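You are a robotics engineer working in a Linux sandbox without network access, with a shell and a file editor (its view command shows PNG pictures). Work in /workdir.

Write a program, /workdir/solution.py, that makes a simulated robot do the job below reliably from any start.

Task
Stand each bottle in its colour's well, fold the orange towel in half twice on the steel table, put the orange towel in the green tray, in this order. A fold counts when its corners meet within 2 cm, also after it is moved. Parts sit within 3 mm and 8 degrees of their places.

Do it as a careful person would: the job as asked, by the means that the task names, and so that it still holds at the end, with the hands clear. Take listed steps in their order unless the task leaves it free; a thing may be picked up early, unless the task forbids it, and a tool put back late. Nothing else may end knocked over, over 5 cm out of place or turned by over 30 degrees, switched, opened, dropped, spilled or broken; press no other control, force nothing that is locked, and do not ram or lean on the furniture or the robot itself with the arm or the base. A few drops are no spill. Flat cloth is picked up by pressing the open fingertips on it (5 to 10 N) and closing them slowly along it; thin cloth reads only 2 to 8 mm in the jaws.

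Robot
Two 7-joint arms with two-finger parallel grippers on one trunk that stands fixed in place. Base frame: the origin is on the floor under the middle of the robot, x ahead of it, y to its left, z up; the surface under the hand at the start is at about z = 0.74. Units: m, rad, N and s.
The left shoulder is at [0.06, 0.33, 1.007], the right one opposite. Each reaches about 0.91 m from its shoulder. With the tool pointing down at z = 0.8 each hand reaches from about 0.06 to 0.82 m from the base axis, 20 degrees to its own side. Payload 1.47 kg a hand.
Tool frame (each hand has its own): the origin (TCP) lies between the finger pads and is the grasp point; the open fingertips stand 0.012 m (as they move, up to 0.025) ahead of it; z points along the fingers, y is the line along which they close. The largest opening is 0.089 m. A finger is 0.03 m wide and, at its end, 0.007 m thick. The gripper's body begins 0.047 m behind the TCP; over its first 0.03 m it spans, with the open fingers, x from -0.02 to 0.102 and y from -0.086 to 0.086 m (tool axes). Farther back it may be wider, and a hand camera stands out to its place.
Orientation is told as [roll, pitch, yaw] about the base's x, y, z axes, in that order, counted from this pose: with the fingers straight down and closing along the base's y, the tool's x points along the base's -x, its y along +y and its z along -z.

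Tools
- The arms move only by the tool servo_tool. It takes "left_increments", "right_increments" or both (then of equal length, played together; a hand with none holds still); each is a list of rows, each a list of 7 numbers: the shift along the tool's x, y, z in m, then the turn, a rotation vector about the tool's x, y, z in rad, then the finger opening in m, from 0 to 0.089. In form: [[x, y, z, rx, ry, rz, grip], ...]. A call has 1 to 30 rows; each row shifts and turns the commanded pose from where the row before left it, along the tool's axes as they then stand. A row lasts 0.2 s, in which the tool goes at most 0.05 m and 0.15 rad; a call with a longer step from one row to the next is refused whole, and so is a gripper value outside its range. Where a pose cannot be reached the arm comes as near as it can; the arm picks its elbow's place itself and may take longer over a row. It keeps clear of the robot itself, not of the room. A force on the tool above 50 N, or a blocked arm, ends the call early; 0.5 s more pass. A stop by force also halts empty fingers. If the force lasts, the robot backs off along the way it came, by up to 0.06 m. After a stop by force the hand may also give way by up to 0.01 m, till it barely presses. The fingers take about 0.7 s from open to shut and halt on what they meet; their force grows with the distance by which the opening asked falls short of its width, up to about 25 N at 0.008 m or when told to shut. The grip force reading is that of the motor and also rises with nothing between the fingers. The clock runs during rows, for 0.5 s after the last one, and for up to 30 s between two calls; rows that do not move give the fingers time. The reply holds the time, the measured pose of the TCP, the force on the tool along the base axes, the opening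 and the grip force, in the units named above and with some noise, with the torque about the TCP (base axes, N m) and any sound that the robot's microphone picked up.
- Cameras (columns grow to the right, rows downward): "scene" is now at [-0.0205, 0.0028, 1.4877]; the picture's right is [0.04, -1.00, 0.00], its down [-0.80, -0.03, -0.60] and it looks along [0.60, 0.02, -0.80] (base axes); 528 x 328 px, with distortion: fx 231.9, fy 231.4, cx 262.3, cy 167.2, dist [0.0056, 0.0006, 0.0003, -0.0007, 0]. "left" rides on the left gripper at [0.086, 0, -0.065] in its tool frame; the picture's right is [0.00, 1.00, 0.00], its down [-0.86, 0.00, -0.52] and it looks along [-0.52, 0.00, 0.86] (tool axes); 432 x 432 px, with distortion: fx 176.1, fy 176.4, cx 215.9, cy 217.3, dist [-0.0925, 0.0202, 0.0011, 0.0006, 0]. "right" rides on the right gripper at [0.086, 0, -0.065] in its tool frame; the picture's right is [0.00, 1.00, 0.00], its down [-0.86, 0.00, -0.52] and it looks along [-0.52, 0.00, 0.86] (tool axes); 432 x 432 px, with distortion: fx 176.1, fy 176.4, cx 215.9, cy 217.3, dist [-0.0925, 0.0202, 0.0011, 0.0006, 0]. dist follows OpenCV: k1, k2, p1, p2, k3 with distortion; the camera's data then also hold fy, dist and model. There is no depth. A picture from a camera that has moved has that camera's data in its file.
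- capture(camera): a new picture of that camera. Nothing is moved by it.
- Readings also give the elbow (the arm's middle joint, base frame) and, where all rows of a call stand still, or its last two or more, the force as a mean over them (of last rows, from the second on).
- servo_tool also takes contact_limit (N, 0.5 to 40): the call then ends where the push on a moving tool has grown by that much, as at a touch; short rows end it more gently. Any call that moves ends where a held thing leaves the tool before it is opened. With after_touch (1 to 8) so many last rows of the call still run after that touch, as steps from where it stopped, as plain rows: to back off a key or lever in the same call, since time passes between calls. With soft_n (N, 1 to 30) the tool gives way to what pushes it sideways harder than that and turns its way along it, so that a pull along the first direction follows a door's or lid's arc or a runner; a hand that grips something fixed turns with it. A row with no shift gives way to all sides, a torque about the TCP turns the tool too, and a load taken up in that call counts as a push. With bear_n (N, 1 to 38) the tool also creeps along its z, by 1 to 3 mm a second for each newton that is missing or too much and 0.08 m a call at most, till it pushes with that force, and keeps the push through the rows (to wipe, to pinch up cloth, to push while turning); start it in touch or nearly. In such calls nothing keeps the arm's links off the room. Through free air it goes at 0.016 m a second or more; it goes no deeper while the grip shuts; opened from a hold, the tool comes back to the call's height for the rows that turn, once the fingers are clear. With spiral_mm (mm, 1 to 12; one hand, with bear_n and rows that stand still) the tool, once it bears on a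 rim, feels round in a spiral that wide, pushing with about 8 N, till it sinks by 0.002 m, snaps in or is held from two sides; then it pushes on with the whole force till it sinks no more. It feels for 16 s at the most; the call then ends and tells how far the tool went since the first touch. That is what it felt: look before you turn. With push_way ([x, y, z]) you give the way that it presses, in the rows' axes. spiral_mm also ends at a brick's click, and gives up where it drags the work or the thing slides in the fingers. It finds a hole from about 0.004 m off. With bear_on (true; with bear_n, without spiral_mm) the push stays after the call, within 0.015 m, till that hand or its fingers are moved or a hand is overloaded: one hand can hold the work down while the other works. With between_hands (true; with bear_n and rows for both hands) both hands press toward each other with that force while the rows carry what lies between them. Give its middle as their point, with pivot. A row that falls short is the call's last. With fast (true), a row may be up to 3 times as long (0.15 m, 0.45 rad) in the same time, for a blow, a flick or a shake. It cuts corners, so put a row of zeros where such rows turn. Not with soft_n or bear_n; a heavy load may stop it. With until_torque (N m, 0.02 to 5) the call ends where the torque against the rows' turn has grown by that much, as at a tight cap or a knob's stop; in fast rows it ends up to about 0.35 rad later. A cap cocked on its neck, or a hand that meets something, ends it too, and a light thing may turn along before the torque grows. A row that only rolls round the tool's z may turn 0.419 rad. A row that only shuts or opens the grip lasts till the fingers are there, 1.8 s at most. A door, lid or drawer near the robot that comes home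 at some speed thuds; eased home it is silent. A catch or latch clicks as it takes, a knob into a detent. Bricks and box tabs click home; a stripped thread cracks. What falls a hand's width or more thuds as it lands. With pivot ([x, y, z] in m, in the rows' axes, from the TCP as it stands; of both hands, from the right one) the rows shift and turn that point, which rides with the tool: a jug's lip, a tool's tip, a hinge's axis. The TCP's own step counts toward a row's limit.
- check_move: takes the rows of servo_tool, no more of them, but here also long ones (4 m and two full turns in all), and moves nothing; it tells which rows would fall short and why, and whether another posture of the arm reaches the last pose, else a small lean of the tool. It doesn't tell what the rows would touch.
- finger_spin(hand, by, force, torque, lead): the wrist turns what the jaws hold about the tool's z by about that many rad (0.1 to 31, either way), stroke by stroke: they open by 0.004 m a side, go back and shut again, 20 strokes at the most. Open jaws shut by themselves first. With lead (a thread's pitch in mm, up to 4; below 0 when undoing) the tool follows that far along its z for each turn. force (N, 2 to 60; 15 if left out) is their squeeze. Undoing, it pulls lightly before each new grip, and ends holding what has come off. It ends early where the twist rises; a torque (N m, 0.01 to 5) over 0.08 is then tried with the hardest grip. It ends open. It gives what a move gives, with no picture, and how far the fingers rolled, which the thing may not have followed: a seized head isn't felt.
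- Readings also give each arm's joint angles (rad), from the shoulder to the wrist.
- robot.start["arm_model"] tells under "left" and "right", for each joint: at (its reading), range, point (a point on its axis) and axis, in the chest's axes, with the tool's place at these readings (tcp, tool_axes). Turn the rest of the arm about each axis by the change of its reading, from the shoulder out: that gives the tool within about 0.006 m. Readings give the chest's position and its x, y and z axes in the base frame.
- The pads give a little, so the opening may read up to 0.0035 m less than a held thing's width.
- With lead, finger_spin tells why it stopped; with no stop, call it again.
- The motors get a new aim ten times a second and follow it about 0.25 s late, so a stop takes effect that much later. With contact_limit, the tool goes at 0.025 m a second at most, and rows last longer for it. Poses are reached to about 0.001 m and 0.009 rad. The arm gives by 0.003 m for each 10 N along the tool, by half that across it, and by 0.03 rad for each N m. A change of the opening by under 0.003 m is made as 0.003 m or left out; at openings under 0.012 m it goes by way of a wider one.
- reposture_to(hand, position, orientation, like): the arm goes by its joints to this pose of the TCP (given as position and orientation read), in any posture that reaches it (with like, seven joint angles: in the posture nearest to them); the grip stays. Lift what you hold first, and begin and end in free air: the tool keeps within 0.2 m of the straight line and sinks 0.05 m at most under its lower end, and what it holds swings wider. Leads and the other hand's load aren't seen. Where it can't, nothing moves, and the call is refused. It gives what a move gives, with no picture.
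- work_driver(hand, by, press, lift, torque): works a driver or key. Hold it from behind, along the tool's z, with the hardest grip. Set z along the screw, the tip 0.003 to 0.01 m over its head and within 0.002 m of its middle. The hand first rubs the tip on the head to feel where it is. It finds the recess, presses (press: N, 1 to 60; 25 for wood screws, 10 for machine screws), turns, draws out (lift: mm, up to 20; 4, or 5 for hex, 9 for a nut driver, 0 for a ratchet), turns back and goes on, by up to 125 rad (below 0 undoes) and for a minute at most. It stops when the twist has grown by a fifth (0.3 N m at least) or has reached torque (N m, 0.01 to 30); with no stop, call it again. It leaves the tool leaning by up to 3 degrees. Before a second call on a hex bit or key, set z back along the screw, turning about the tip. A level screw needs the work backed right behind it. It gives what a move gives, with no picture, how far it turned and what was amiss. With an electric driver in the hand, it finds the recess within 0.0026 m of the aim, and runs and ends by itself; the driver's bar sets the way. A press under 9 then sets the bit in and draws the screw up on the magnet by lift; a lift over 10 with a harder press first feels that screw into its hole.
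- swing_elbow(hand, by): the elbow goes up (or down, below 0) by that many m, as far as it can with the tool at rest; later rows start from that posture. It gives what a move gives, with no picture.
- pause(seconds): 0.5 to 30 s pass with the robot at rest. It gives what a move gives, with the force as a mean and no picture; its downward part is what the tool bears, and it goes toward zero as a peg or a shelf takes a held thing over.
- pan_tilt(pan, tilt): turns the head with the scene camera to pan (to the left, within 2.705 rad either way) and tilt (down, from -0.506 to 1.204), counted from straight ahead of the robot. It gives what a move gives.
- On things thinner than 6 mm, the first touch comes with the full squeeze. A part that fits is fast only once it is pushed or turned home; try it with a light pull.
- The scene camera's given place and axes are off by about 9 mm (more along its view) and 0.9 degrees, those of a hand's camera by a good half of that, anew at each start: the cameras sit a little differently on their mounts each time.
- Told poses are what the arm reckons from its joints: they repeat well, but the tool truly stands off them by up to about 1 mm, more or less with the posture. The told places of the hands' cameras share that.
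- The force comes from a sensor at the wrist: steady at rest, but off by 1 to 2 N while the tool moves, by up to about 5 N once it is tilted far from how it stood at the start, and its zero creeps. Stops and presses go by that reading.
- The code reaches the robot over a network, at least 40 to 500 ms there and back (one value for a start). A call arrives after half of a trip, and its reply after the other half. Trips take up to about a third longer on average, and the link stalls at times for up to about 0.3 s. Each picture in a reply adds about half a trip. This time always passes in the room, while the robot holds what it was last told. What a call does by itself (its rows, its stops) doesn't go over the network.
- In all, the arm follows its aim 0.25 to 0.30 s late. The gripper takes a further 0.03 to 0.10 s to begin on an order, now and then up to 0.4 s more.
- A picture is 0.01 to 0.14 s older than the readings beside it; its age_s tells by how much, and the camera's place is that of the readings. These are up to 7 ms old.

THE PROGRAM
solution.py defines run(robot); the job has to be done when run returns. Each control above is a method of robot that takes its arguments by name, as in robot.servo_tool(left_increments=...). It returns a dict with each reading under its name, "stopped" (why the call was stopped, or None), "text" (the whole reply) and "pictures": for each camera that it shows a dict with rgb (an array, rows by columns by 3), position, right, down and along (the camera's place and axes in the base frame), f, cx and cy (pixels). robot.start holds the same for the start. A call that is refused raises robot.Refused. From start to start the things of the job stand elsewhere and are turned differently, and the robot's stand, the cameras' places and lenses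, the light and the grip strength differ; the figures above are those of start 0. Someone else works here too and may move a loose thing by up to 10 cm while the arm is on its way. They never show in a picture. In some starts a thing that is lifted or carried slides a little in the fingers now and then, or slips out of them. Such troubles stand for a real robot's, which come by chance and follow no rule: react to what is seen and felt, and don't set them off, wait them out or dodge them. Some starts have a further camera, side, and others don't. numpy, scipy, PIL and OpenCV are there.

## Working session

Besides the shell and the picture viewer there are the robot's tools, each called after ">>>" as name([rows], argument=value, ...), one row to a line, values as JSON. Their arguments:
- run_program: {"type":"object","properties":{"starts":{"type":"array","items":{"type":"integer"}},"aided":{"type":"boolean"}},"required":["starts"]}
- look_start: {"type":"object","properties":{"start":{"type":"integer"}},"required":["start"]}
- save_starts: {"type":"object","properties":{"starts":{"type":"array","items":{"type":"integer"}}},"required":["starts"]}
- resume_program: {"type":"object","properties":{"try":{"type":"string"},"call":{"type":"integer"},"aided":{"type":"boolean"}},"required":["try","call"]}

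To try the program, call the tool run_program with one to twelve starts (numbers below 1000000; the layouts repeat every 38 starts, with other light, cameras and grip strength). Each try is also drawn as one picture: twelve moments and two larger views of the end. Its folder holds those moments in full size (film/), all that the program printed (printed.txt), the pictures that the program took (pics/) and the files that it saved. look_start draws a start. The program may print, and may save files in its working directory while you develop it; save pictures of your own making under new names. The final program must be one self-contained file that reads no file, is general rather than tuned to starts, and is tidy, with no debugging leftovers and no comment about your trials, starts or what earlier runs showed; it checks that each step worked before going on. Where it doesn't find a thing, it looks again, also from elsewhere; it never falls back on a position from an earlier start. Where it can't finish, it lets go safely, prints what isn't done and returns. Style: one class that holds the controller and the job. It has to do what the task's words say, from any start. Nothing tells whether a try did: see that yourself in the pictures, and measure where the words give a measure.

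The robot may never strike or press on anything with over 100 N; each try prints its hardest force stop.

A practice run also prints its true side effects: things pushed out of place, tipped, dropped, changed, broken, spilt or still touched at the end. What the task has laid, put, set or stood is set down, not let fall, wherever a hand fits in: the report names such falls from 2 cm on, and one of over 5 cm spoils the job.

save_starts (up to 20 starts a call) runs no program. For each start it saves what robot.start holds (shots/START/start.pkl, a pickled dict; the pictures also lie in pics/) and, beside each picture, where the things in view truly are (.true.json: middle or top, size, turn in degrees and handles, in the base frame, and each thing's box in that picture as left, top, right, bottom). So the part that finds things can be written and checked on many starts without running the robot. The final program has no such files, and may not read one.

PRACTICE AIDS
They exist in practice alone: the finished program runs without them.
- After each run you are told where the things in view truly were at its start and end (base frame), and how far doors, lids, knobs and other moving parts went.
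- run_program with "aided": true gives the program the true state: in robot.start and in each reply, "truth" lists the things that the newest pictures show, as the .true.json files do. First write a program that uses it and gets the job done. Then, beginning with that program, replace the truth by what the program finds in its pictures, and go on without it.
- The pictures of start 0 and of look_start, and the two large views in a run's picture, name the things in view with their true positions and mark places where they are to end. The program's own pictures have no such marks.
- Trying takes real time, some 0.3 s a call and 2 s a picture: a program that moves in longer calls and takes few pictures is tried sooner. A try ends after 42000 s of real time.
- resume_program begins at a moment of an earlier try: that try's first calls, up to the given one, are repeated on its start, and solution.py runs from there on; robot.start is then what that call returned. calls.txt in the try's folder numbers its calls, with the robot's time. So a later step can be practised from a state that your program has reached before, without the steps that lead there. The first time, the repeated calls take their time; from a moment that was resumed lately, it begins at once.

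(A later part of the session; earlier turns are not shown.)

```bash
cd /workdir && cat src/f_bottles.py
```

```text
    # ------------------------------------------------------------ finding the bottles

    def table_spots(self, step):
        """Places on the table, apart from the rack and what stands behind it."""
        offsets = grid(np.arange(0.01 - TABLE_FRONT, 0.25, step), np.arange(-TABLE_SIDE, TABLE_SIDE, step)).reshape(-1, 2)
        offsets = offsets[(offsets[:, 0] < -0.04) | (abs(offsets[:, 1]) > 0.2)]
        return np.c_[self.rack[:2] + offsets, np.full(len(offsets), TABLE)]

    def survey_bottles(self, thorough=False):
        """Look from more and more places until all bottles outside the wells are found; if thorough, from all."""
        x, y = self.rack[:2]
        rounds = ([("left", x - 0.20, y + 0.22, 0.7), ("left", 0.36, y + 0.40, 0.0),
                   ("left", x - 0.25, y + 0.55, -0.7), ("left", x - 0.05, y + 0.47, 0.0, 0.1)],
                  [("left", x - 0.30, y + 0.05, 0.0), ("left", x - 0.16, y + 0.15, -0.6, 0.2),
                   ("left", x - 0.30, y + 0.25, -1.2)],
                  [("right", x - 0.30, y - 0.10, 0.3), ("right", x - 0.30, y - 0.40, 0.0),
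                   ("right", x - 0.16, y - 0.25, 0.0, 0.1)])
        self.bottles = {k: self.bottles[k] for k in self.seated}
        spots, views = self.table_spots(0.004), []
        for places in rounds:
            self.park(other(places[0][0]))
            views += [self.look_from(*place) for place in places]
            if places is rounds[-1]:
                top = grid(np.arange(-0.032, 0.033, 0.004), np.arange(-0.2, 0.2, 0.004), [0.0]).reshape(-1, 3)
                spots = np.vstack([spots, self.rack[:3] + top])
            elif thorough:
                continue
            for k in sorted(set(range(7)) - set(self.bottles), key=lambda k: k == WHITE):
                free = spots
                for foot, _ in self.bottles.values():
                    free = free[np.hypot(*(free - foot).T[:2]) > 0.02]
                found = find_bottle(views, k, free)
                if found[0] < 0.6:
                    found = max(found, find_bottle(views, k, free, lying=True), key=lambda each: each[0])
                if found[0] > (0.4 if k != WHITE or found[2][2] > 0.7 else 0.55):
                    self.bottles[k] = found[1:]
            if len(self.bottles) == 7:
                break

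    def empty_wells(self):
        """The wells in which no bottle is seen to stand, from any of three sides."""
        empty = set(range(7))
        self.park("left")
        for side in (0.0, -0.12, 0.12):
            view = self.look_from("right", self.rack[0] - 0.3, self.rack[1] + side, lean=LOOK_DOWN + 0.2, z=0.96)
            print("seated", [round(seated_score(view, k, self.well_floor(k)), 2) for k in range(7)])
            empty = {k for k in empty if k not in self.seated or seated_score(view, k, self.well_floor(k)) < 0.2}
            if not empty & self.seated:
                break
        return empty

    # ------------------------------------------------------------ choosing a grasp

    def obstacles(self, without):
        points = [bottle_surface(k, *self.bottles[k]) for k in self.bottles if k != without]
        corners = self.tray.centre + grid([-0.5, 0.5], [-0.5, 0.5]).reshape(-1, 2)[[0, 1, 3, 2, 0]] @ (
            self.tray.size[:, None] * [self.tray.u, self.tray.v])
        rim = [np.linspace(at(a, TRAY_RIM), at(b, TRAY_RIM), 20) for a, b in zip(corners, corners[1:])]
        return np.vstack(points + rim)

    def awkwardness(self, hand, pose, width, obstacles):
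        """What speaks against a hand pose: little room to the things round it, or a wrist turned far."""
        place, axes = pose
        boxes = hand_boxes(width)
        room = box_distance(((obstacles - place) @ axes)[:, None], boxes[:, 0], boxes[:, 1]).min()
        corners = place + box_corners(boxes) @ axes.T - at(self.rack, TABLE)
        rack = box_distance(corners, np.array([-0.04, -0.2, -0.1]), np.array([0.035, 0.2, RACK_TOP - TABLE])).min()
        # The card behind the rack is a tent whose front leans back.
        card = np.minimum(corners[:, 0] - 0.02 - 0.36 * corners[:, 2], 0.36 - abs(corners[:, 1])).max()
        swing = abs(wrap(bearing(axes[:, 1]) + np.pi / 2 - bearing(place - SHOULDER[hand])))
        if room < 0.001 or rack < 0 or corners[:, 2].min() < 0 or swing > 2.5:
            return np.inf
        return 2 * ramp(room, 0.012, 0.001) ** 2 + 60 * max(card, 0) + 0.1 * swing

    def best_stance(self, hand, poses, width, obstacles):
        """The least awkward of these poses that the arm reaches, also raised: (cost, pose), or (inf, None)."""
        costs = [self.awkwardness(hand, pose, width, obstacles) for pose in poses]
        for i in np.argsort(costs):
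            place, axes = poses[i]
            if costs[i] < np.inf and self.reaches(hand, poses[i], (place + UP * (CARRY - TABLE), axes)):
                return costs[i], poses[i]
        return np.inf, None

    def stance_at(self, hand, k, foot, lean, depth=0.015, offset=None):
        """The best way for a leaning hand to be at bottle k standing on `foot`.

        The TCP is `depth` below the bottle's top, or the bottle is in the hand with its foot at `offset`.
        """
        lowest = tip_reach(2 * RADIUS[k]) * np.cos(lean) + 0.016 * abs(np.sin(lean))
        height = max(HEIGHT[k] - depth, WELL_DEPTH + 0.003 + lowest)
        turns = [tool(head, lean) for head in np.radians(np.arange(0, 360, 15))]
        poses = [(foot + UP * height if offset is None else foot - axes @ offset, axes) for axes in turns]
        return self.best_stance(hand, poses, 2 * RADIUS[k] + 0.012, self.obstacles(k))

    def well_floor(self, k):
        return wells_of(self.rack)[k] - UP * WELL_DEPTH

    def ways_into_well(self, k):
        """Each hand and grip that can stand bottle k in its well, the best first: (cost, hand, grip)."""
        ways = [(self.stance_at(hand, k, self.well_floor(k), *grip)[0] + 1.2 * grip[0] + 0.8 * (grip[1] < 0.01), hand, grip)
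                for hand in HANDS for grip in GRIPS]
        return sorted(way for way in ways if way[0] < np.inf)

    def direct_plan(self, k, foot, ways):
        """One hand takes bottle k from `foot` to its well: (cost, hand, grasp, None)."""
        best = (np.inf,)
        for at_well, hand, grip in ways:
            if at_well < best[0]:
                cost, grasp = self.stance_at(hand, k, foot, *grip)
                if cost + at_well < best[0]:
                    best = cost + at_well, hand, grasp, None
        return best

    def shuts_out_neighbour(self, k):
        """Whether bottle k, once in its well, would leave no room to bring in a shorter neighbour."""
        before = self.bottles[k]
        self.bottles[k] = self.well_floor(k), UP
        shut = any(not self.ways_into_well(j) for j in {k - 1, k + 1} & set(range(7)) - self.seated if HEIGHT[j] < HEIGHT[k])
        self.bottles[k] = before
        return shut

    def free_spots(self, k):
        """Bare places on the table where bottle k can be put down for a while."""
        spots = self.table_spots(0.02)
        offsets = spots - self.rack[:3]
        free = (offsets[:, 0] > 0.04 - TABLE_FRONT) & (offsets[:, 0] < -0.1) & (abs(offsets[:, 1]) < TABLE_SIDE - 0.08)
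        for patch in (self.towel, self.tray):
            free &= (abs((spots - patch.centre) @ np.array([patch.u, patch.v]).T) - patch.size / 2).max(1) > 0.035
        things = self.obstacles(k)
        return np.array([spot for spot in spots[free] if np.linalg.norm(things[:, :2] - spot[:2], axis=1).min() > 0.045])

    def staging_plan(self, k, ways):
        """Stand bottle k where it is easier to take to its well: (cost, hand, grasp, spot)."""
        foot, axis = self.bottles[k]
        handy = SHOULDER[ways[0][1]] + 0.4 * AHEAD
        spots = self.free_spots(k).reshape(-1, 3)
        spots = spots[np.linalg.norm(spots - foot, axis=1) > 0.05 * axis[2]]
        spots = spots[np.argsort(np.linalg.norm(spots - handy, axis=1))]
        best = (np.inf,)
        for hand in HANDS:
            if axis[2] > 0.7:
                grasps = [self.stance_at(hand, k, foot, lean) for lean in (0.0, 0.3, 0.6, -0.3)]
            else:
                grasps = [self.best_stance(hand, self.lying_grasps(k, side, lean), 2 * RADIUS[k] + 0.016, self.obstacles(k))
                          for side, lean in ((1, -0.5), (-1, 1.0), (1, -0.3), (-1, 0.9))]
            near = spots[np.linalg.norm(spots - SHOULDER[hand], axis=1) < 0.74]
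            for order, (cost, grasp) in enumerate(grasps):
                if cost + 0.3 * order >= best[0]:
                    continue
                offset, upright = (foot - grasp[0]) @ grasp[1], axis @ grasp[1]
                for spot in near[:90:6]:
                    there = self.stance_at(hand, k, spot, np.arctan2(upright[0], -upright[2]), offset=offset)[0]
                    if there < 1 and self.direct_plan(k, spot, ways)[0] < np.inf:
                        total = cost + there + 0.3 * order + np.linalg.norm(spot - handy)
                        best = min(best, (total, hand, grasp, spot), key=lambda plan: plan[0])
                        break
        return best

    def lying_grasps(self, k, side, lean):
        """Grasps across lying bottle k, with the camera toward its cap (side 1) or toward its foot (side -1)."""
        foot, axis = self.bottles[k]
        lowest = tip_reach(2 * RADIUS[k]) * np.cos(lean) + 0.0165 * abs(np.sin(lean))
        height = foot[2] - RADIUS[k] + lowest + 0.004
        return [(at(foot + axis * (HEIGHT[k] - depth), height), tool(bearing(side * axis), lean)) for depth in (0.022, 0.03)]

    def next_plan(self, tries):
        """Short bottles go first, as their neighbours in the rack would be in the way later: (k, plan)."""
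        best = np.inf, None, None
        for rank, k in enumerate(sorted(set(self.bottles) - self.seated, key=lambda k: HEIGHT[k])):
            extra = 0.7 * rank + 0.5 * max(tries[k] - 2, 0)
            ways = self.ways_into_well(k) if tries[k] < 8 and extra < best[0] else []
            if not ways:
                continue
            plan = self.direct_plan(k, self.bottles[k][0], ways) if self.bottles[k][1][2] > 0.7 else (np.inf,)
            cost = plan[0] - ways[0][0]
            if cost > 1.5:
                staging = self.staging_plan(k, ways)
                if staging[0] + 1.0 + tries[k] < cost or cost == np.inf:
                    plan, cost = staging, staging[0]
            if cost + extra < best[0]:
                best = min(best, (cost + extra + 20 * self.shuts_out_neighbour(k), k, plan), key=lambda each: each[0])
        return best[1:]

    # ------------------------------------------------------------ handling a bottle

    def holds(self, hand, k):
        return abs(self.state[hand + "_width"] - 2 * RADIUS[k] + 0.001) < 0.004

    def bottle_under(self, hand, k):
        """Measure bottle k again from close above; returns whether it is still there."""
        foot, axis = self.bottles[k]
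        view = self.look(hand)
        if axis[2] > 0.7:
            score, foot = fit_standing(view, k, foot)
        else:
            spots = foot + axis * 0.013 + grid(*[np.arange(-0.012, 0.0121, 0.003)] * 2, [-RADIUS[k]]).reshape(-1, 3)
            if k == WHITE:
                spots = spots + axis * (HEIGHT[k] - 0.019)
            score, foot, axis = find_bottle([view], k, spots, lying=True, least_weight=0.01)
        print("under", round(score, 2), foot, axis)
        if score < 0.45 or axis @ self.bottles[k][1] < 0.95:
            return False
        self.bottles[k] = foot, axis
        return True

    def take_bottle(self, hand, k, grasp):
        """Grasp and lift bottle k; returns its foot and axis in the tool's axes, or None."""
        foot, axis = self.bottles[k]
        standing = axis[2] > 0.7
        width = 2 * RADIUS[k] + (0.012 if standing else 0.016)

        def pose(z=None):
            """The grasp, moved along with the latest measure of the bottle."""
            shift = turn(UP * (bearing(self.bottles[k][1]) - bearing(axis)))
            place = self.bottles[k][0] + shift @ (grasp[0] - foot)
            return place if z is None else at(place, z), shift @ grasp[1]

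        self.park(other(hand))
        self.travel(hand, grasp)
        for z, opening in ((CARRY + 0.035, OPEN), (grasp[0][2] + 0.042, width))[:1 + standing]:
            if not (self.go(hand, pose(z), width=opening, speed=0.025, rest=1) and self.bottle_under(hand, k)):
                return None
        if not standing and not self.go(hand, pose(grasp[0][2] + 0.06), width=width, speed=0.025):
            return None
        if self.move(hand, pose(grasp[0][2] + 0.035), pose(), speed=0.005, contact_limit=3):
            return None
        self.play({hand: still(2 * RADIUS[k] + 0.004, 2) + still(2 * RADIUS[k] - 0.002, 2) + still(0.0, 2)})
        if not self.holds(hand, k):
            self.fingers([hand], width + 0.006)
            return None
        (foot, axis), (place, axes) = self.bottles[k], self.pose(hand)
        self.move(hand, (place + UP * 0.01, axes), (place + UP * (CARRY - TABLE), axes), speed=0.025)
        return ((foot - place) @ axes * [1, 0, 1], axis @ axes) if self.holds(hand, k) else None

    def carry_bottle(self, hand, k, held, foot):
        """Bring the held bottle upright over `foot`; returns the hand's axes there, or None."""
        offset, upright = held
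        pose = self.stance_at(hand, k, foot, np.arctan2(upright[0], -upright[2]), offset=offset)[1]
        if pose is None:
            return None
        goal = pose[0] + UP * (CARRY + 0.01 - foot[2]), pose[1]
        place, axes = self.pose(hand)
        self.move(hand, (self.lane(place), axes), (self.lane(goal[0]), goal[1]), speed=0.025, spin=0.12)
        if self.holds(hand, k):
            self.travel(hand, goal)
        return goal[1] if self.holds(hand, k) and self.go(hand, goal, speed=0.025) and self.holds(hand, k) else None

    def let_go_bottle(self, hand, k):
        self.play({hand: still(2 * RADIUS[k] + 0.002, 2) + still(2 * RADIUS[k] + 0.012, 2)})
        place, axes = self.pose(hand)
        self.move(hand, (place + UP * 0.045, axes), (at(place, CARRY + 0.05), axes), speed=0.02)

    def stand_bottle(self, hand, k, held, spot):
        """Set the held bottle down on the table."""
        axes = self.carry_bottle(hand, k, held, spot)
        if axes is None:
            return False
        place = spot - axes @ held[0]
        self.move(hand, (place + UP * 0.035, axes), speed=0.025)
        self.move(hand, (place - UP * 0.015, axes), speed=0.003, contact_limit=2.5)
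        if not self.holds(hand, k):
            return False
        self.let_go_bottle(hand, k)
        self.bottles[k] = spot, UP
        return True

    def seat_bottle(self, hand, k, held):
        """Lower the held bottle into its well, feeling for the well if it meets the rim."""
        axes = self.carry_bottle(hand, k, held, self.well_floor(k))
        if axes is None:
            return False
        well, down = wells_of(self.rack)[k], (-UP @ axes).tolist()

        def sunk():
            place, turned = self.pose(hand)
            return RACK_TOP - (place + turned @ held[0])[2]

        self.move(hand, (well + UP * 0.03 - axes @ held[0], axes), speed=0.02, rest=1)
        self.move(hand, (well - UP * (WELL_DEPTH + 0.008) - axes @ held[0], axes), speed=0.004, contact_limit=3)
        if self.holds(hand, k) and sunk() < 0.006:
            self.fingers([hand], 0.0, bear_n=6, spiral_mm=5, push_way=down)
        if self.holds(hand, k):
            self.fingers([hand], 0.0, rest=5, bear_n=6, push_way=down)
        print("sunk", sunk())
        if not self.holds(hand, k) or sunk() < 0.014:
            return False
        self.let_go_bottle(hand, k)
        self.bottles[k] = self.well_floor(k), UP
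        self.seated.add(k)
        return True

    def put_aside(self, hand, k, held):
        """Stand a bottle that is still in the hand on a free spot; returns whether it stands there."""
        self.rise(hand, CARRY + 0.07, speed=0.025)
        spots = self.free_spots(k).reshape(-1, 3)
        for spot in spots[np.argsort(np.linalg.norm(spots - SHOULDER[hand] - 0.42 * AHEAD, axis=1))][:60:4]:
            if not self.holds(hand, k):
                return False
            if self.stand_bottle(hand, k, held, spot):
                return True
        raise RuntimeError(f"there is no room to put the {NAMES[k]} bottle down")

    def move_bottle(self, k, hand, grasp, spot):
        """Take bottle k to its well, or to `spot`; returns whether it is known where the bottle is afterwards."""
        print(NAMES[k], hand, spot, grasp[0], self.bottles[k])
        held = self.take_bottle(hand, k, grasp)
        if held is None:
            return False
        placed = self.seat_bottle(hand, k, held) if spot is None else self.stand_bottle(hand, k, held, spot)
        return placed or (self.holds(hand, k) and self.put_aside(hand, k, held))

    def rack_the_bottles(self):
        tries = [0] * 7
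        for attempt in range(3):
            self.survey_bottles(thorough=attempt > 0)
            k, plan = self.next_plan(tries)
            while plan:
                tries[k] += 1
                if not self.move_bottle(k, *plan[1:]):
                    self.park(plan[1])
                    self.survey_bottles(thorough=tries[k] > 2)
                k, plan = self.next_plan(tries)
            empty = self.empty_wells()
            if not empty:
                return
            self.seated -= empty
        raise RuntimeError("these bottles are not in their wells: " + ", ".join(NAMES[k] for k in sorted(empty)))
```

```bash
cd /workdir && cat src/g_towel.py
```

```text
    # ------------------------------------------------------------ the towel

    def find_towel(self, size=None):
        self.towel = self.find_patch("towel", TABLE + 0.003, size)
        return self.towel

    def towel_is(self, size):
        return abs(self.towel.size - size).max() < 0.022 and self.towel.fill > 0.9

    def uncover_wells(self):
        """If the towel lies on the rack, press on it near its front edge and draw it off."""
        for _ in range(4):
            self.park("left")
            view = self.look_from("right", self.rack[0] - 0.36, self.rack[1], z=1.05)
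            rack, rings = find_rack([view])
            if rings >= 2:
                self.rack = rack
            self.towel = outline(view, "towel", TABLE + 0.003, self.rack) or self.find_towel()
            high = outline(view, "towel", RACK_TOP, self.rack)
            overlap = np.percentile(high.border[:, 0], 98) - self.rack[0] + 0.042 if high else 0.0
            if overlap <= 0:
                return
            towel, width = self.towel, 0.06
            point = at(towel.centre - towel.u * (towel.size[0] / 2 - 0.05), TABLE + tip_reach(width))
            axes = tool(bearing(towel.u))
            self.travel("right", (point, axes))
            self.move("right", (point + UP * 0.025, axes), width=width)
            self.move("right", (point - UP * 0.015, axes), speed=0.003, contact_limit=2.5)
            pull = min(overlap + 0.025, point[0] - self.rack[0] + TABLE_FRONT - 0.03)
            place = self.pose("right")[0]
            self.move("right", (place - towel.u * pull, axes), speed=0.005, bear_n=4)
            self.rise("right")

    def pinch(self, aims, width, force):
        """Press the open fingertips on the cloth and shut them slowly; aims has a point and axes for each hand."""
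        def over(point, gap):
            return at(point, TABLE + tip_reach(width) + gap)

        self.follow({hand: [(over(point, gap), axes) for gap in (0.05, 0.02, 0.012, 0.005)]
                     for hand, (point, axes) in aims.items()}, width, speed=0.04)
        self.fingers(aims, width, rest=4, bear_n=force)
        widths = [*np.linspace(width, 0.013, int(np.ceil((width - 0.013) / 0.007)) + 1)[1:], 0.0]
        self.play({hand: [still(each)[0] for each in widths] for hand in aims}, bear_n=force)
        return all(self.state[hand + "_width"] > 0.0012 for hand in aims)

    def edge_pinch(self, hand, inner, outward, axes, width, force=8.0):
        """Pinch a stack by its edge: one fingertip holds it at `inner`, the other sweeps the table toward it."""
        def pose(opening, step, lift=0.0, reach=None):
            roll = np.arcsin(min(0.3, step / (opening + 0.007)))
            return inner_tip_at(inner + UP * (step + lift), axes, outward, roll, opening, reach)

        def loads():
            return np.array(self.state[hand + "_ft_force"]), np.array(self.state[hand + "_moment"])

        step = 0.0055
        self.move(hand, *[pose(width, step, lift) for lift in (0.06, 0.02, 0.01, 0.003)], width=width, speed=0.04, rest=2)
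        idle = loads()
        self.fingers([hand], width, rest=4, bear_n=force, bear_on=True)
        # Roll the hand until the fingertip on the table bears a little more than the one on the stack.
        for _ in range(4):
            push, moment = (now - before for now, before in zip(loads(), idle))
            moment = moment - np.cross(self.pose(hand)[1][:, 2] * 0.02, push)
            excess = 0.25 - moment @ np.cross(UP, outward) / (width / 2 + 0.0035) / max(push[2], 1)
            if abs(excess) < 0.25:
                break
            change = -0.0015 * np.clip(excess, -1, 1)
            rows = [row(pose(width, step), pose(width, step + change, -change / 2), width)] + still(width, 3)
            self.play({hand: rows}, bear_n=force, bear_on=True)
            step += change
        openings = np.linspace(width, 0.014, int((width - 0.014) / 0.0035) + 1)
        poses = [pose(each, step, reach=(tip_reach(each) + tip_reach(width)) / 2) for each in openings]
        self.play({hand: [*map(row, poses, poses[1:], openings[1:])] + still(0.0)}, bear_n=force)
        return self.state[hand + "_width"] > 0.003

    def release_end(self, hand, inner, outward, axes):
        """Lay the pinched end of a stack down, tipped forward so that it springs flat, and draw the fingers off."""
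        self.move(hand, inner_tip_at(inner + UP * 0.014, axes, outward, -0.35, 0.008), speed=0.015)
        self.fingers([hand], 0.035)
        place, rolled = self.pose(hand)
        back = place - rolled[:, 2] * 0.045
        self.move(hand, (back, rolled), (at(back, CARRY + 0.03), axes), speed=0.02)

    def lifts_whole(self, hand, inner, outward, axes, beyond):
        """Raise a pinched end a little and see that no layer has stayed on the table, `beyond` the inner finger."""
        if self.move(hand, tips_at(inner - outward * 0.04 + UP * 0.08, axes), speed=0.02):
            return False
        view = self.look(hand)
        spots = inner + grid(beyond - np.array([0.012, 0.02, 0.028]), np.linspace(-0.03, 0.05, 9)).reshape(-1, 2) @ (
            np.array([outward, axes[:, 0]]))
        left = sample(mask(view, "towel"), project(view, spots)).mean()
        print("peek", left)
        return left < 0.5 and self.state[hand + "_width"] > 0.0012

    def settle_over(self, aims, measure, width):
        """Bring the hands over their aims and measure these again from there, since the towel may have been moved.

        Returns the measured aims, or None if the towel is no longer where it was.
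        """
        for hand, aim in aims.items():
            self.travel(hand, aim)
        self.follow({hand: [(at(point, CARRY + 0.01), axes)] for hand, (point, axes) in aims.items()}, width, rest=1)
        measured = {hand: measure(hand, self.look(hand)) for hand in aims}
        if any(point is None or np.linalg.norm(point - aims[hand][0]) > 0.02 for hand, point in measured.items()):
            return None
        return {hand: (measured[hand], aims[hand][1]) for hand in aims}

    def flipping_hand(self, centre, u, spare):
        """The hand that can turn over a strip lying round `centre`, or None."""
        v, axes, line = np.cross(UP, u), tool(bearing(u)), centre + u * 0.012
        poses = (tips_at(line - v * 0.195, axes), tips_at(line - v * 0.195 + UP * 0.08, axes),
                 tips_at(line + v * 0.17 + UP * 0.02, tilted(axes, -v, 0.45)))
        return next((hand for hand in HANDS if self.reaches(hand, *poses, spare=spare)), None)

    def strip_place(self):
        """Where the crease of the first fold is to lie: near the table's front, as far right as the tray allows."""
        x = self.rack[0] - TABLE_FRONT + 0.05
        rim = self.tray.border[self.tray.border[:, 0] < x + 0.19]
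        least = max(rim[:, 1].max(initial=-1) + TOWEL[1] / 2 + 0.045, -0.12)
        places = [np.array([x, y, TABLE]) for y in least + np.arange(0, 0.2, 0.01)]
        return next((place for place in places if self.flipping_hand(place + AHEAD * 0.07, AHEAD, 0.02)), places[0])

    def first_fold(self):
        """Both hands lift the towel by its middle line, so that it hangs doubled, and lay it down toward the robot."""
        towel, width, half = self.towel, 0.047, TOWEL[0] / 2
        u, outward = towel.u, {"left": towel.v, "right": -towel.v}

        def measure(hand, view):
            side = towel.centre + outward[hand] * towel.size[1] / 2
            edge = towel_edge(view, side, outward[hand], 0.002)
            ends = [towel_edge(view, side - outward[hand] * 0.03 + s * u * half, s * u, 0.002) for s in (-1, 1)]
            if edge is None or any(end is None for end in ends):
                return None
            return edge - outward[hand] * 0.02 + u * (((ends[0] + ends[1]) / 2 - edge) @ u)

        self.park("right")
        aims = {hand: (towel.centre + way * (towel.size[1] / 2 - 0.02), tool(bearing(-way))) for hand, way in outward.items()}
        aims = self.settle_over(aims, measure, width)
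        if aims is None:
            return
        if not self.pinch(aims, width, 7):
            self.fingers(HANDS, width)
            return self.follow({hand: [(at(aims[hand][0], CARRY + 0.05), aims[hand][1])] for hand in HANDS})
        grips = {hand: self.pose(hand)[0] for hand in HANDS}
        span = np.linalg.norm(grips["left"] - grips["right"])
        crease, hang, low = self.strip_place(), TABLE + 0.007 + half, TABLE + 0.034
        run = hang - low + 0.02

        def both(ahead, z):
            return {hand: (at(crease + AHEAD * ahead + LEFT * side * span / 2, z), tool(-side * np.pi / 2))
                    for hand, side in zip(HANDS, (1, -1))}

        def lead(*stations, **options):
            return self.follow({hand: [station[hand] for station in stations] for hand in HANDS}, **options)

        lifted = {hand: (at(grips[hand], hang + 0.02), aims[hand][1]) for hand in HANDS}
        lead(lifted, speed=0.025)
        lead(both(run + 0.015, hang + 0.02), speed=0.025, rest=2)
        lead(both(run + 0.015, hang + 0.003), both(run - 0.04, hang - 0.02), both(0, low), speed=0.02)
        self.fingers(HANDS, 0.025)
        lead(both(-0.015, low + 0.01), both(-0.015, CARRY + 0.05), speed=0.04)

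    def end_point(self, view, patch, sign, thickness, inset):
        """The point on the left (sign 1) or right end of a folded towel that lies `inset` from its open side."""
        corner = patch.centre + patch.u * patch.size[0] / 2 + sign * patch.v * patch.size[1] / 2
        side = towel_edge(view, corner - sign * patch.v * 0.025, patch.u, thickness)
        if side is None:
            return None
        return towel_edge(view, side + sign * patch.v * 0.025 - patch.u * inset, sign * patch.v, thickness)

    def second_fold(self):
        """One hand pinches the right end of the strip and turns it over onto the left end."""
        strip, width, inset, short = self.towel, 0.05, 0.061, 0.051
        v, axes = strip.v, tool(bearing(strip.u))
        line = strip.centre + strip.u * (strip.size[0] / 2 - inset)
        start, end = line - v * strip.size[1] / 2, line + v * strip.size[1] / 2
        rolled = tilted(axes, -v, 0.45)
        hand = self.flipping_hand(strip.centre, strip.u, 0.012) or self.flipping_hand(strip.centre, strip.u, 0.0) or "left"
        self.park(other(hand))

        def measure(_, view):
            edge = self.end_point(view, strip, -1, 0.004, inset)
            return None if edge is None else edge + v * (0.0425 - width / 2)

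        aims = self.settle_over({hand: (start + v * 0.018, axes)}, measure, width)
        if aims is None:
            return
        point = aims[hand][0]
        if not (self.pinch(aims, width, 10) and self.lifts_whole(hand, point + v * width / 2, -v, axes, 0.0425)):
            return self.release_end(hand, point + v * width / 2, -v, axes)
        top = at((start + end) / 2, TABLE + 0.147)
        self.move(hand, tips_at(top - v * 0.03, axes), tips_at(top + v * 0.03, axes), speed=0.02)
        seen = self.end_point(self.look(hand), strip, 1, 0.004, inset)
        print("flip end", end, seen)
        end = end + v * 0.008 if seen is None else seen
        self.move(hand, tips_at(at(end - v * short, TABLE + 0.0214), rolled), speed=0.02)
        self.fingers([hand], 0.028)
        back = self.pose(hand)[0] - rolled[:, 2] * 0.035
        self.move(hand, (back, rolled), (at(back, CARRY + 0.045), axes), speed=0.025)

    def lift_packet(self, hand):
        """Pinch the open end of the folded towel and lift it until it hangs free; returns whether it does."""
        packet, inset, depth, width = self.towel, 0.063, 0.052, 0.061
        v, axes = packet.v, tool(bearing(packet.u))
        edge = packet.centre + packet.u * (packet.size[0] / 2 - inset) + v * packet.size[1] / 2

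        def measure(_, view):
            point = self.end_point(view, packet, 1, 0.005, inset)
            return None if point is None else point - v * 0.02

        self.park(other(hand))
        aims = self.settle_over({hand: (edge - v * 0.02, axes)}, measure, width)
        if aims is None:
            return False
        inner = aims[hand][0] + v * (0.02 - depth)
        print("packet edge", aims[hand][0] + v * 0.02)
        if not (self.edge_pinch(hand, inner, v, axes, width) and self.lifts_whole(hand, inner, v, axes, depth)):
            self.release_end(hand, inner, v, axes)
            return False
        return not self.move(hand, tips_at(at(inner - v * 0.113, TABLE + HANG + 0.07), axes), speed=0.025)

    def hang_over(self, hand, centre, way):
        """Bring the hanging towel to where it touches down if it is to lie round `centre`, its open end toward `way`."""
        axes = tool(bearing(way) - np.pi / 2)
        place = at(centre + way * (0.033 - HANG) + axes[:, 0] * 0.01, TABLE + HANG + 0.07)
        return self.go(hand, tips_at(place, axes), speed=0.03, spin=0.12, rest=2)

    def lay_packet(self, hand, centre, way):
        """Draw the hanging towel down along the surface, the same side up as before."""
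        axes = tool(bearing(way) - np.pi / 2)
        inner = centre + way * 0.053 + axes[:, 0] * 0.01
        path = ((-HANG - 0.02, HANG + 0.005), (-HANG + 0.035, HANG - 0.02), (-0.02, 0.045))
        self.move(hand, *[tips_at(inner + way * ahead + UP * up, axes) for ahead, up in path], speed=0.02)
        self.release_end(hand, inner, way, axes)

    def carry_to_tray(self):
        """Lay the folded towel in the tray; if the right hand can't reach its open end, the left brings it nearer."""
        packet = self.towel
        inner = packet.centre + packet.u * 0.01 + packet.v * (packet.size[1] / 2 - 0.052)
        axes = tool(bearing(packet.u))
        if not self.reaches("right", inner_tip_at(inner + UP * 0.006, axes, packet.v, 0.3, 0.012), spare=0.005):
            centre = self.strip_place() + AHEAD * 0.08 - LEFT * 0.04
            if self.lift_packet("left") and self.hang_over("left", centre, LEFT):
                self.lay_packet("left", centre, LEFT)
            return False
        if not self.lift_packet("right"):
            return False
        for _ in range(3):
            self.hang_over("right", self.tray.centre, self.tray.u)
            tray = outline([self.look("right")], "tray", TRAY_RIM, self.rack)
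            print("tray", self.tray.centre, tray and (tray.centre, tray.size, tray.whole))
            if not tray or abs(tray.size - TRAY).max() > 0.03 or np.linalg.norm(tray.centre - self.tray.centre) < 0.012:
                break
            self.tray = tray
        self.lay_packet("right", at(self.tray.centre, TRAY_FLOOR), self.tray.u)
        return True

    def fold_the_towel(self):
        sizes = TOWEL, TOWEL / [2, 1], TOWEL / 2
        self.tray = self.find_patch("tray", TRAY_RIM, TRAY)
        for _ in range(9):
            self.find_towel()
            print("towel", self.towel.centre, self.towel.size, self.towel.fill)
            if self.towel_is(sizes[2]):
                return True
            if self.towel_is(sizes[0]):
                self.first_fold()
            elif self.towel_is(sizes[1]):
                self.second_fold()
            else:
                break
        return False

    def put_towel_in_tray(self):
        for _ in range(6):
            if self.carry_to_tray():
                self.rise("right")
                self.look_from("right", self.tray.centre[0] - 0.14, self.tray.centre[1], z=1.0)
                return True
            self.find_towel()
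        return False

    # ------------------------------------------------------------ the job

    def work(self):
        self.find_the_rack()
        self.uncover_wells()
        self.calibrate_cameras()
        print("rack", self.rack, self.mounts)
        print("bottles", self.rack_the_bottles())
        print("fold", self.fold_the_towel())
        print("tray", self.put_towel_in_tray())
        for hand in HANDS:
            self.park(hand)


def run(robot):
    Job(robot).work()
```

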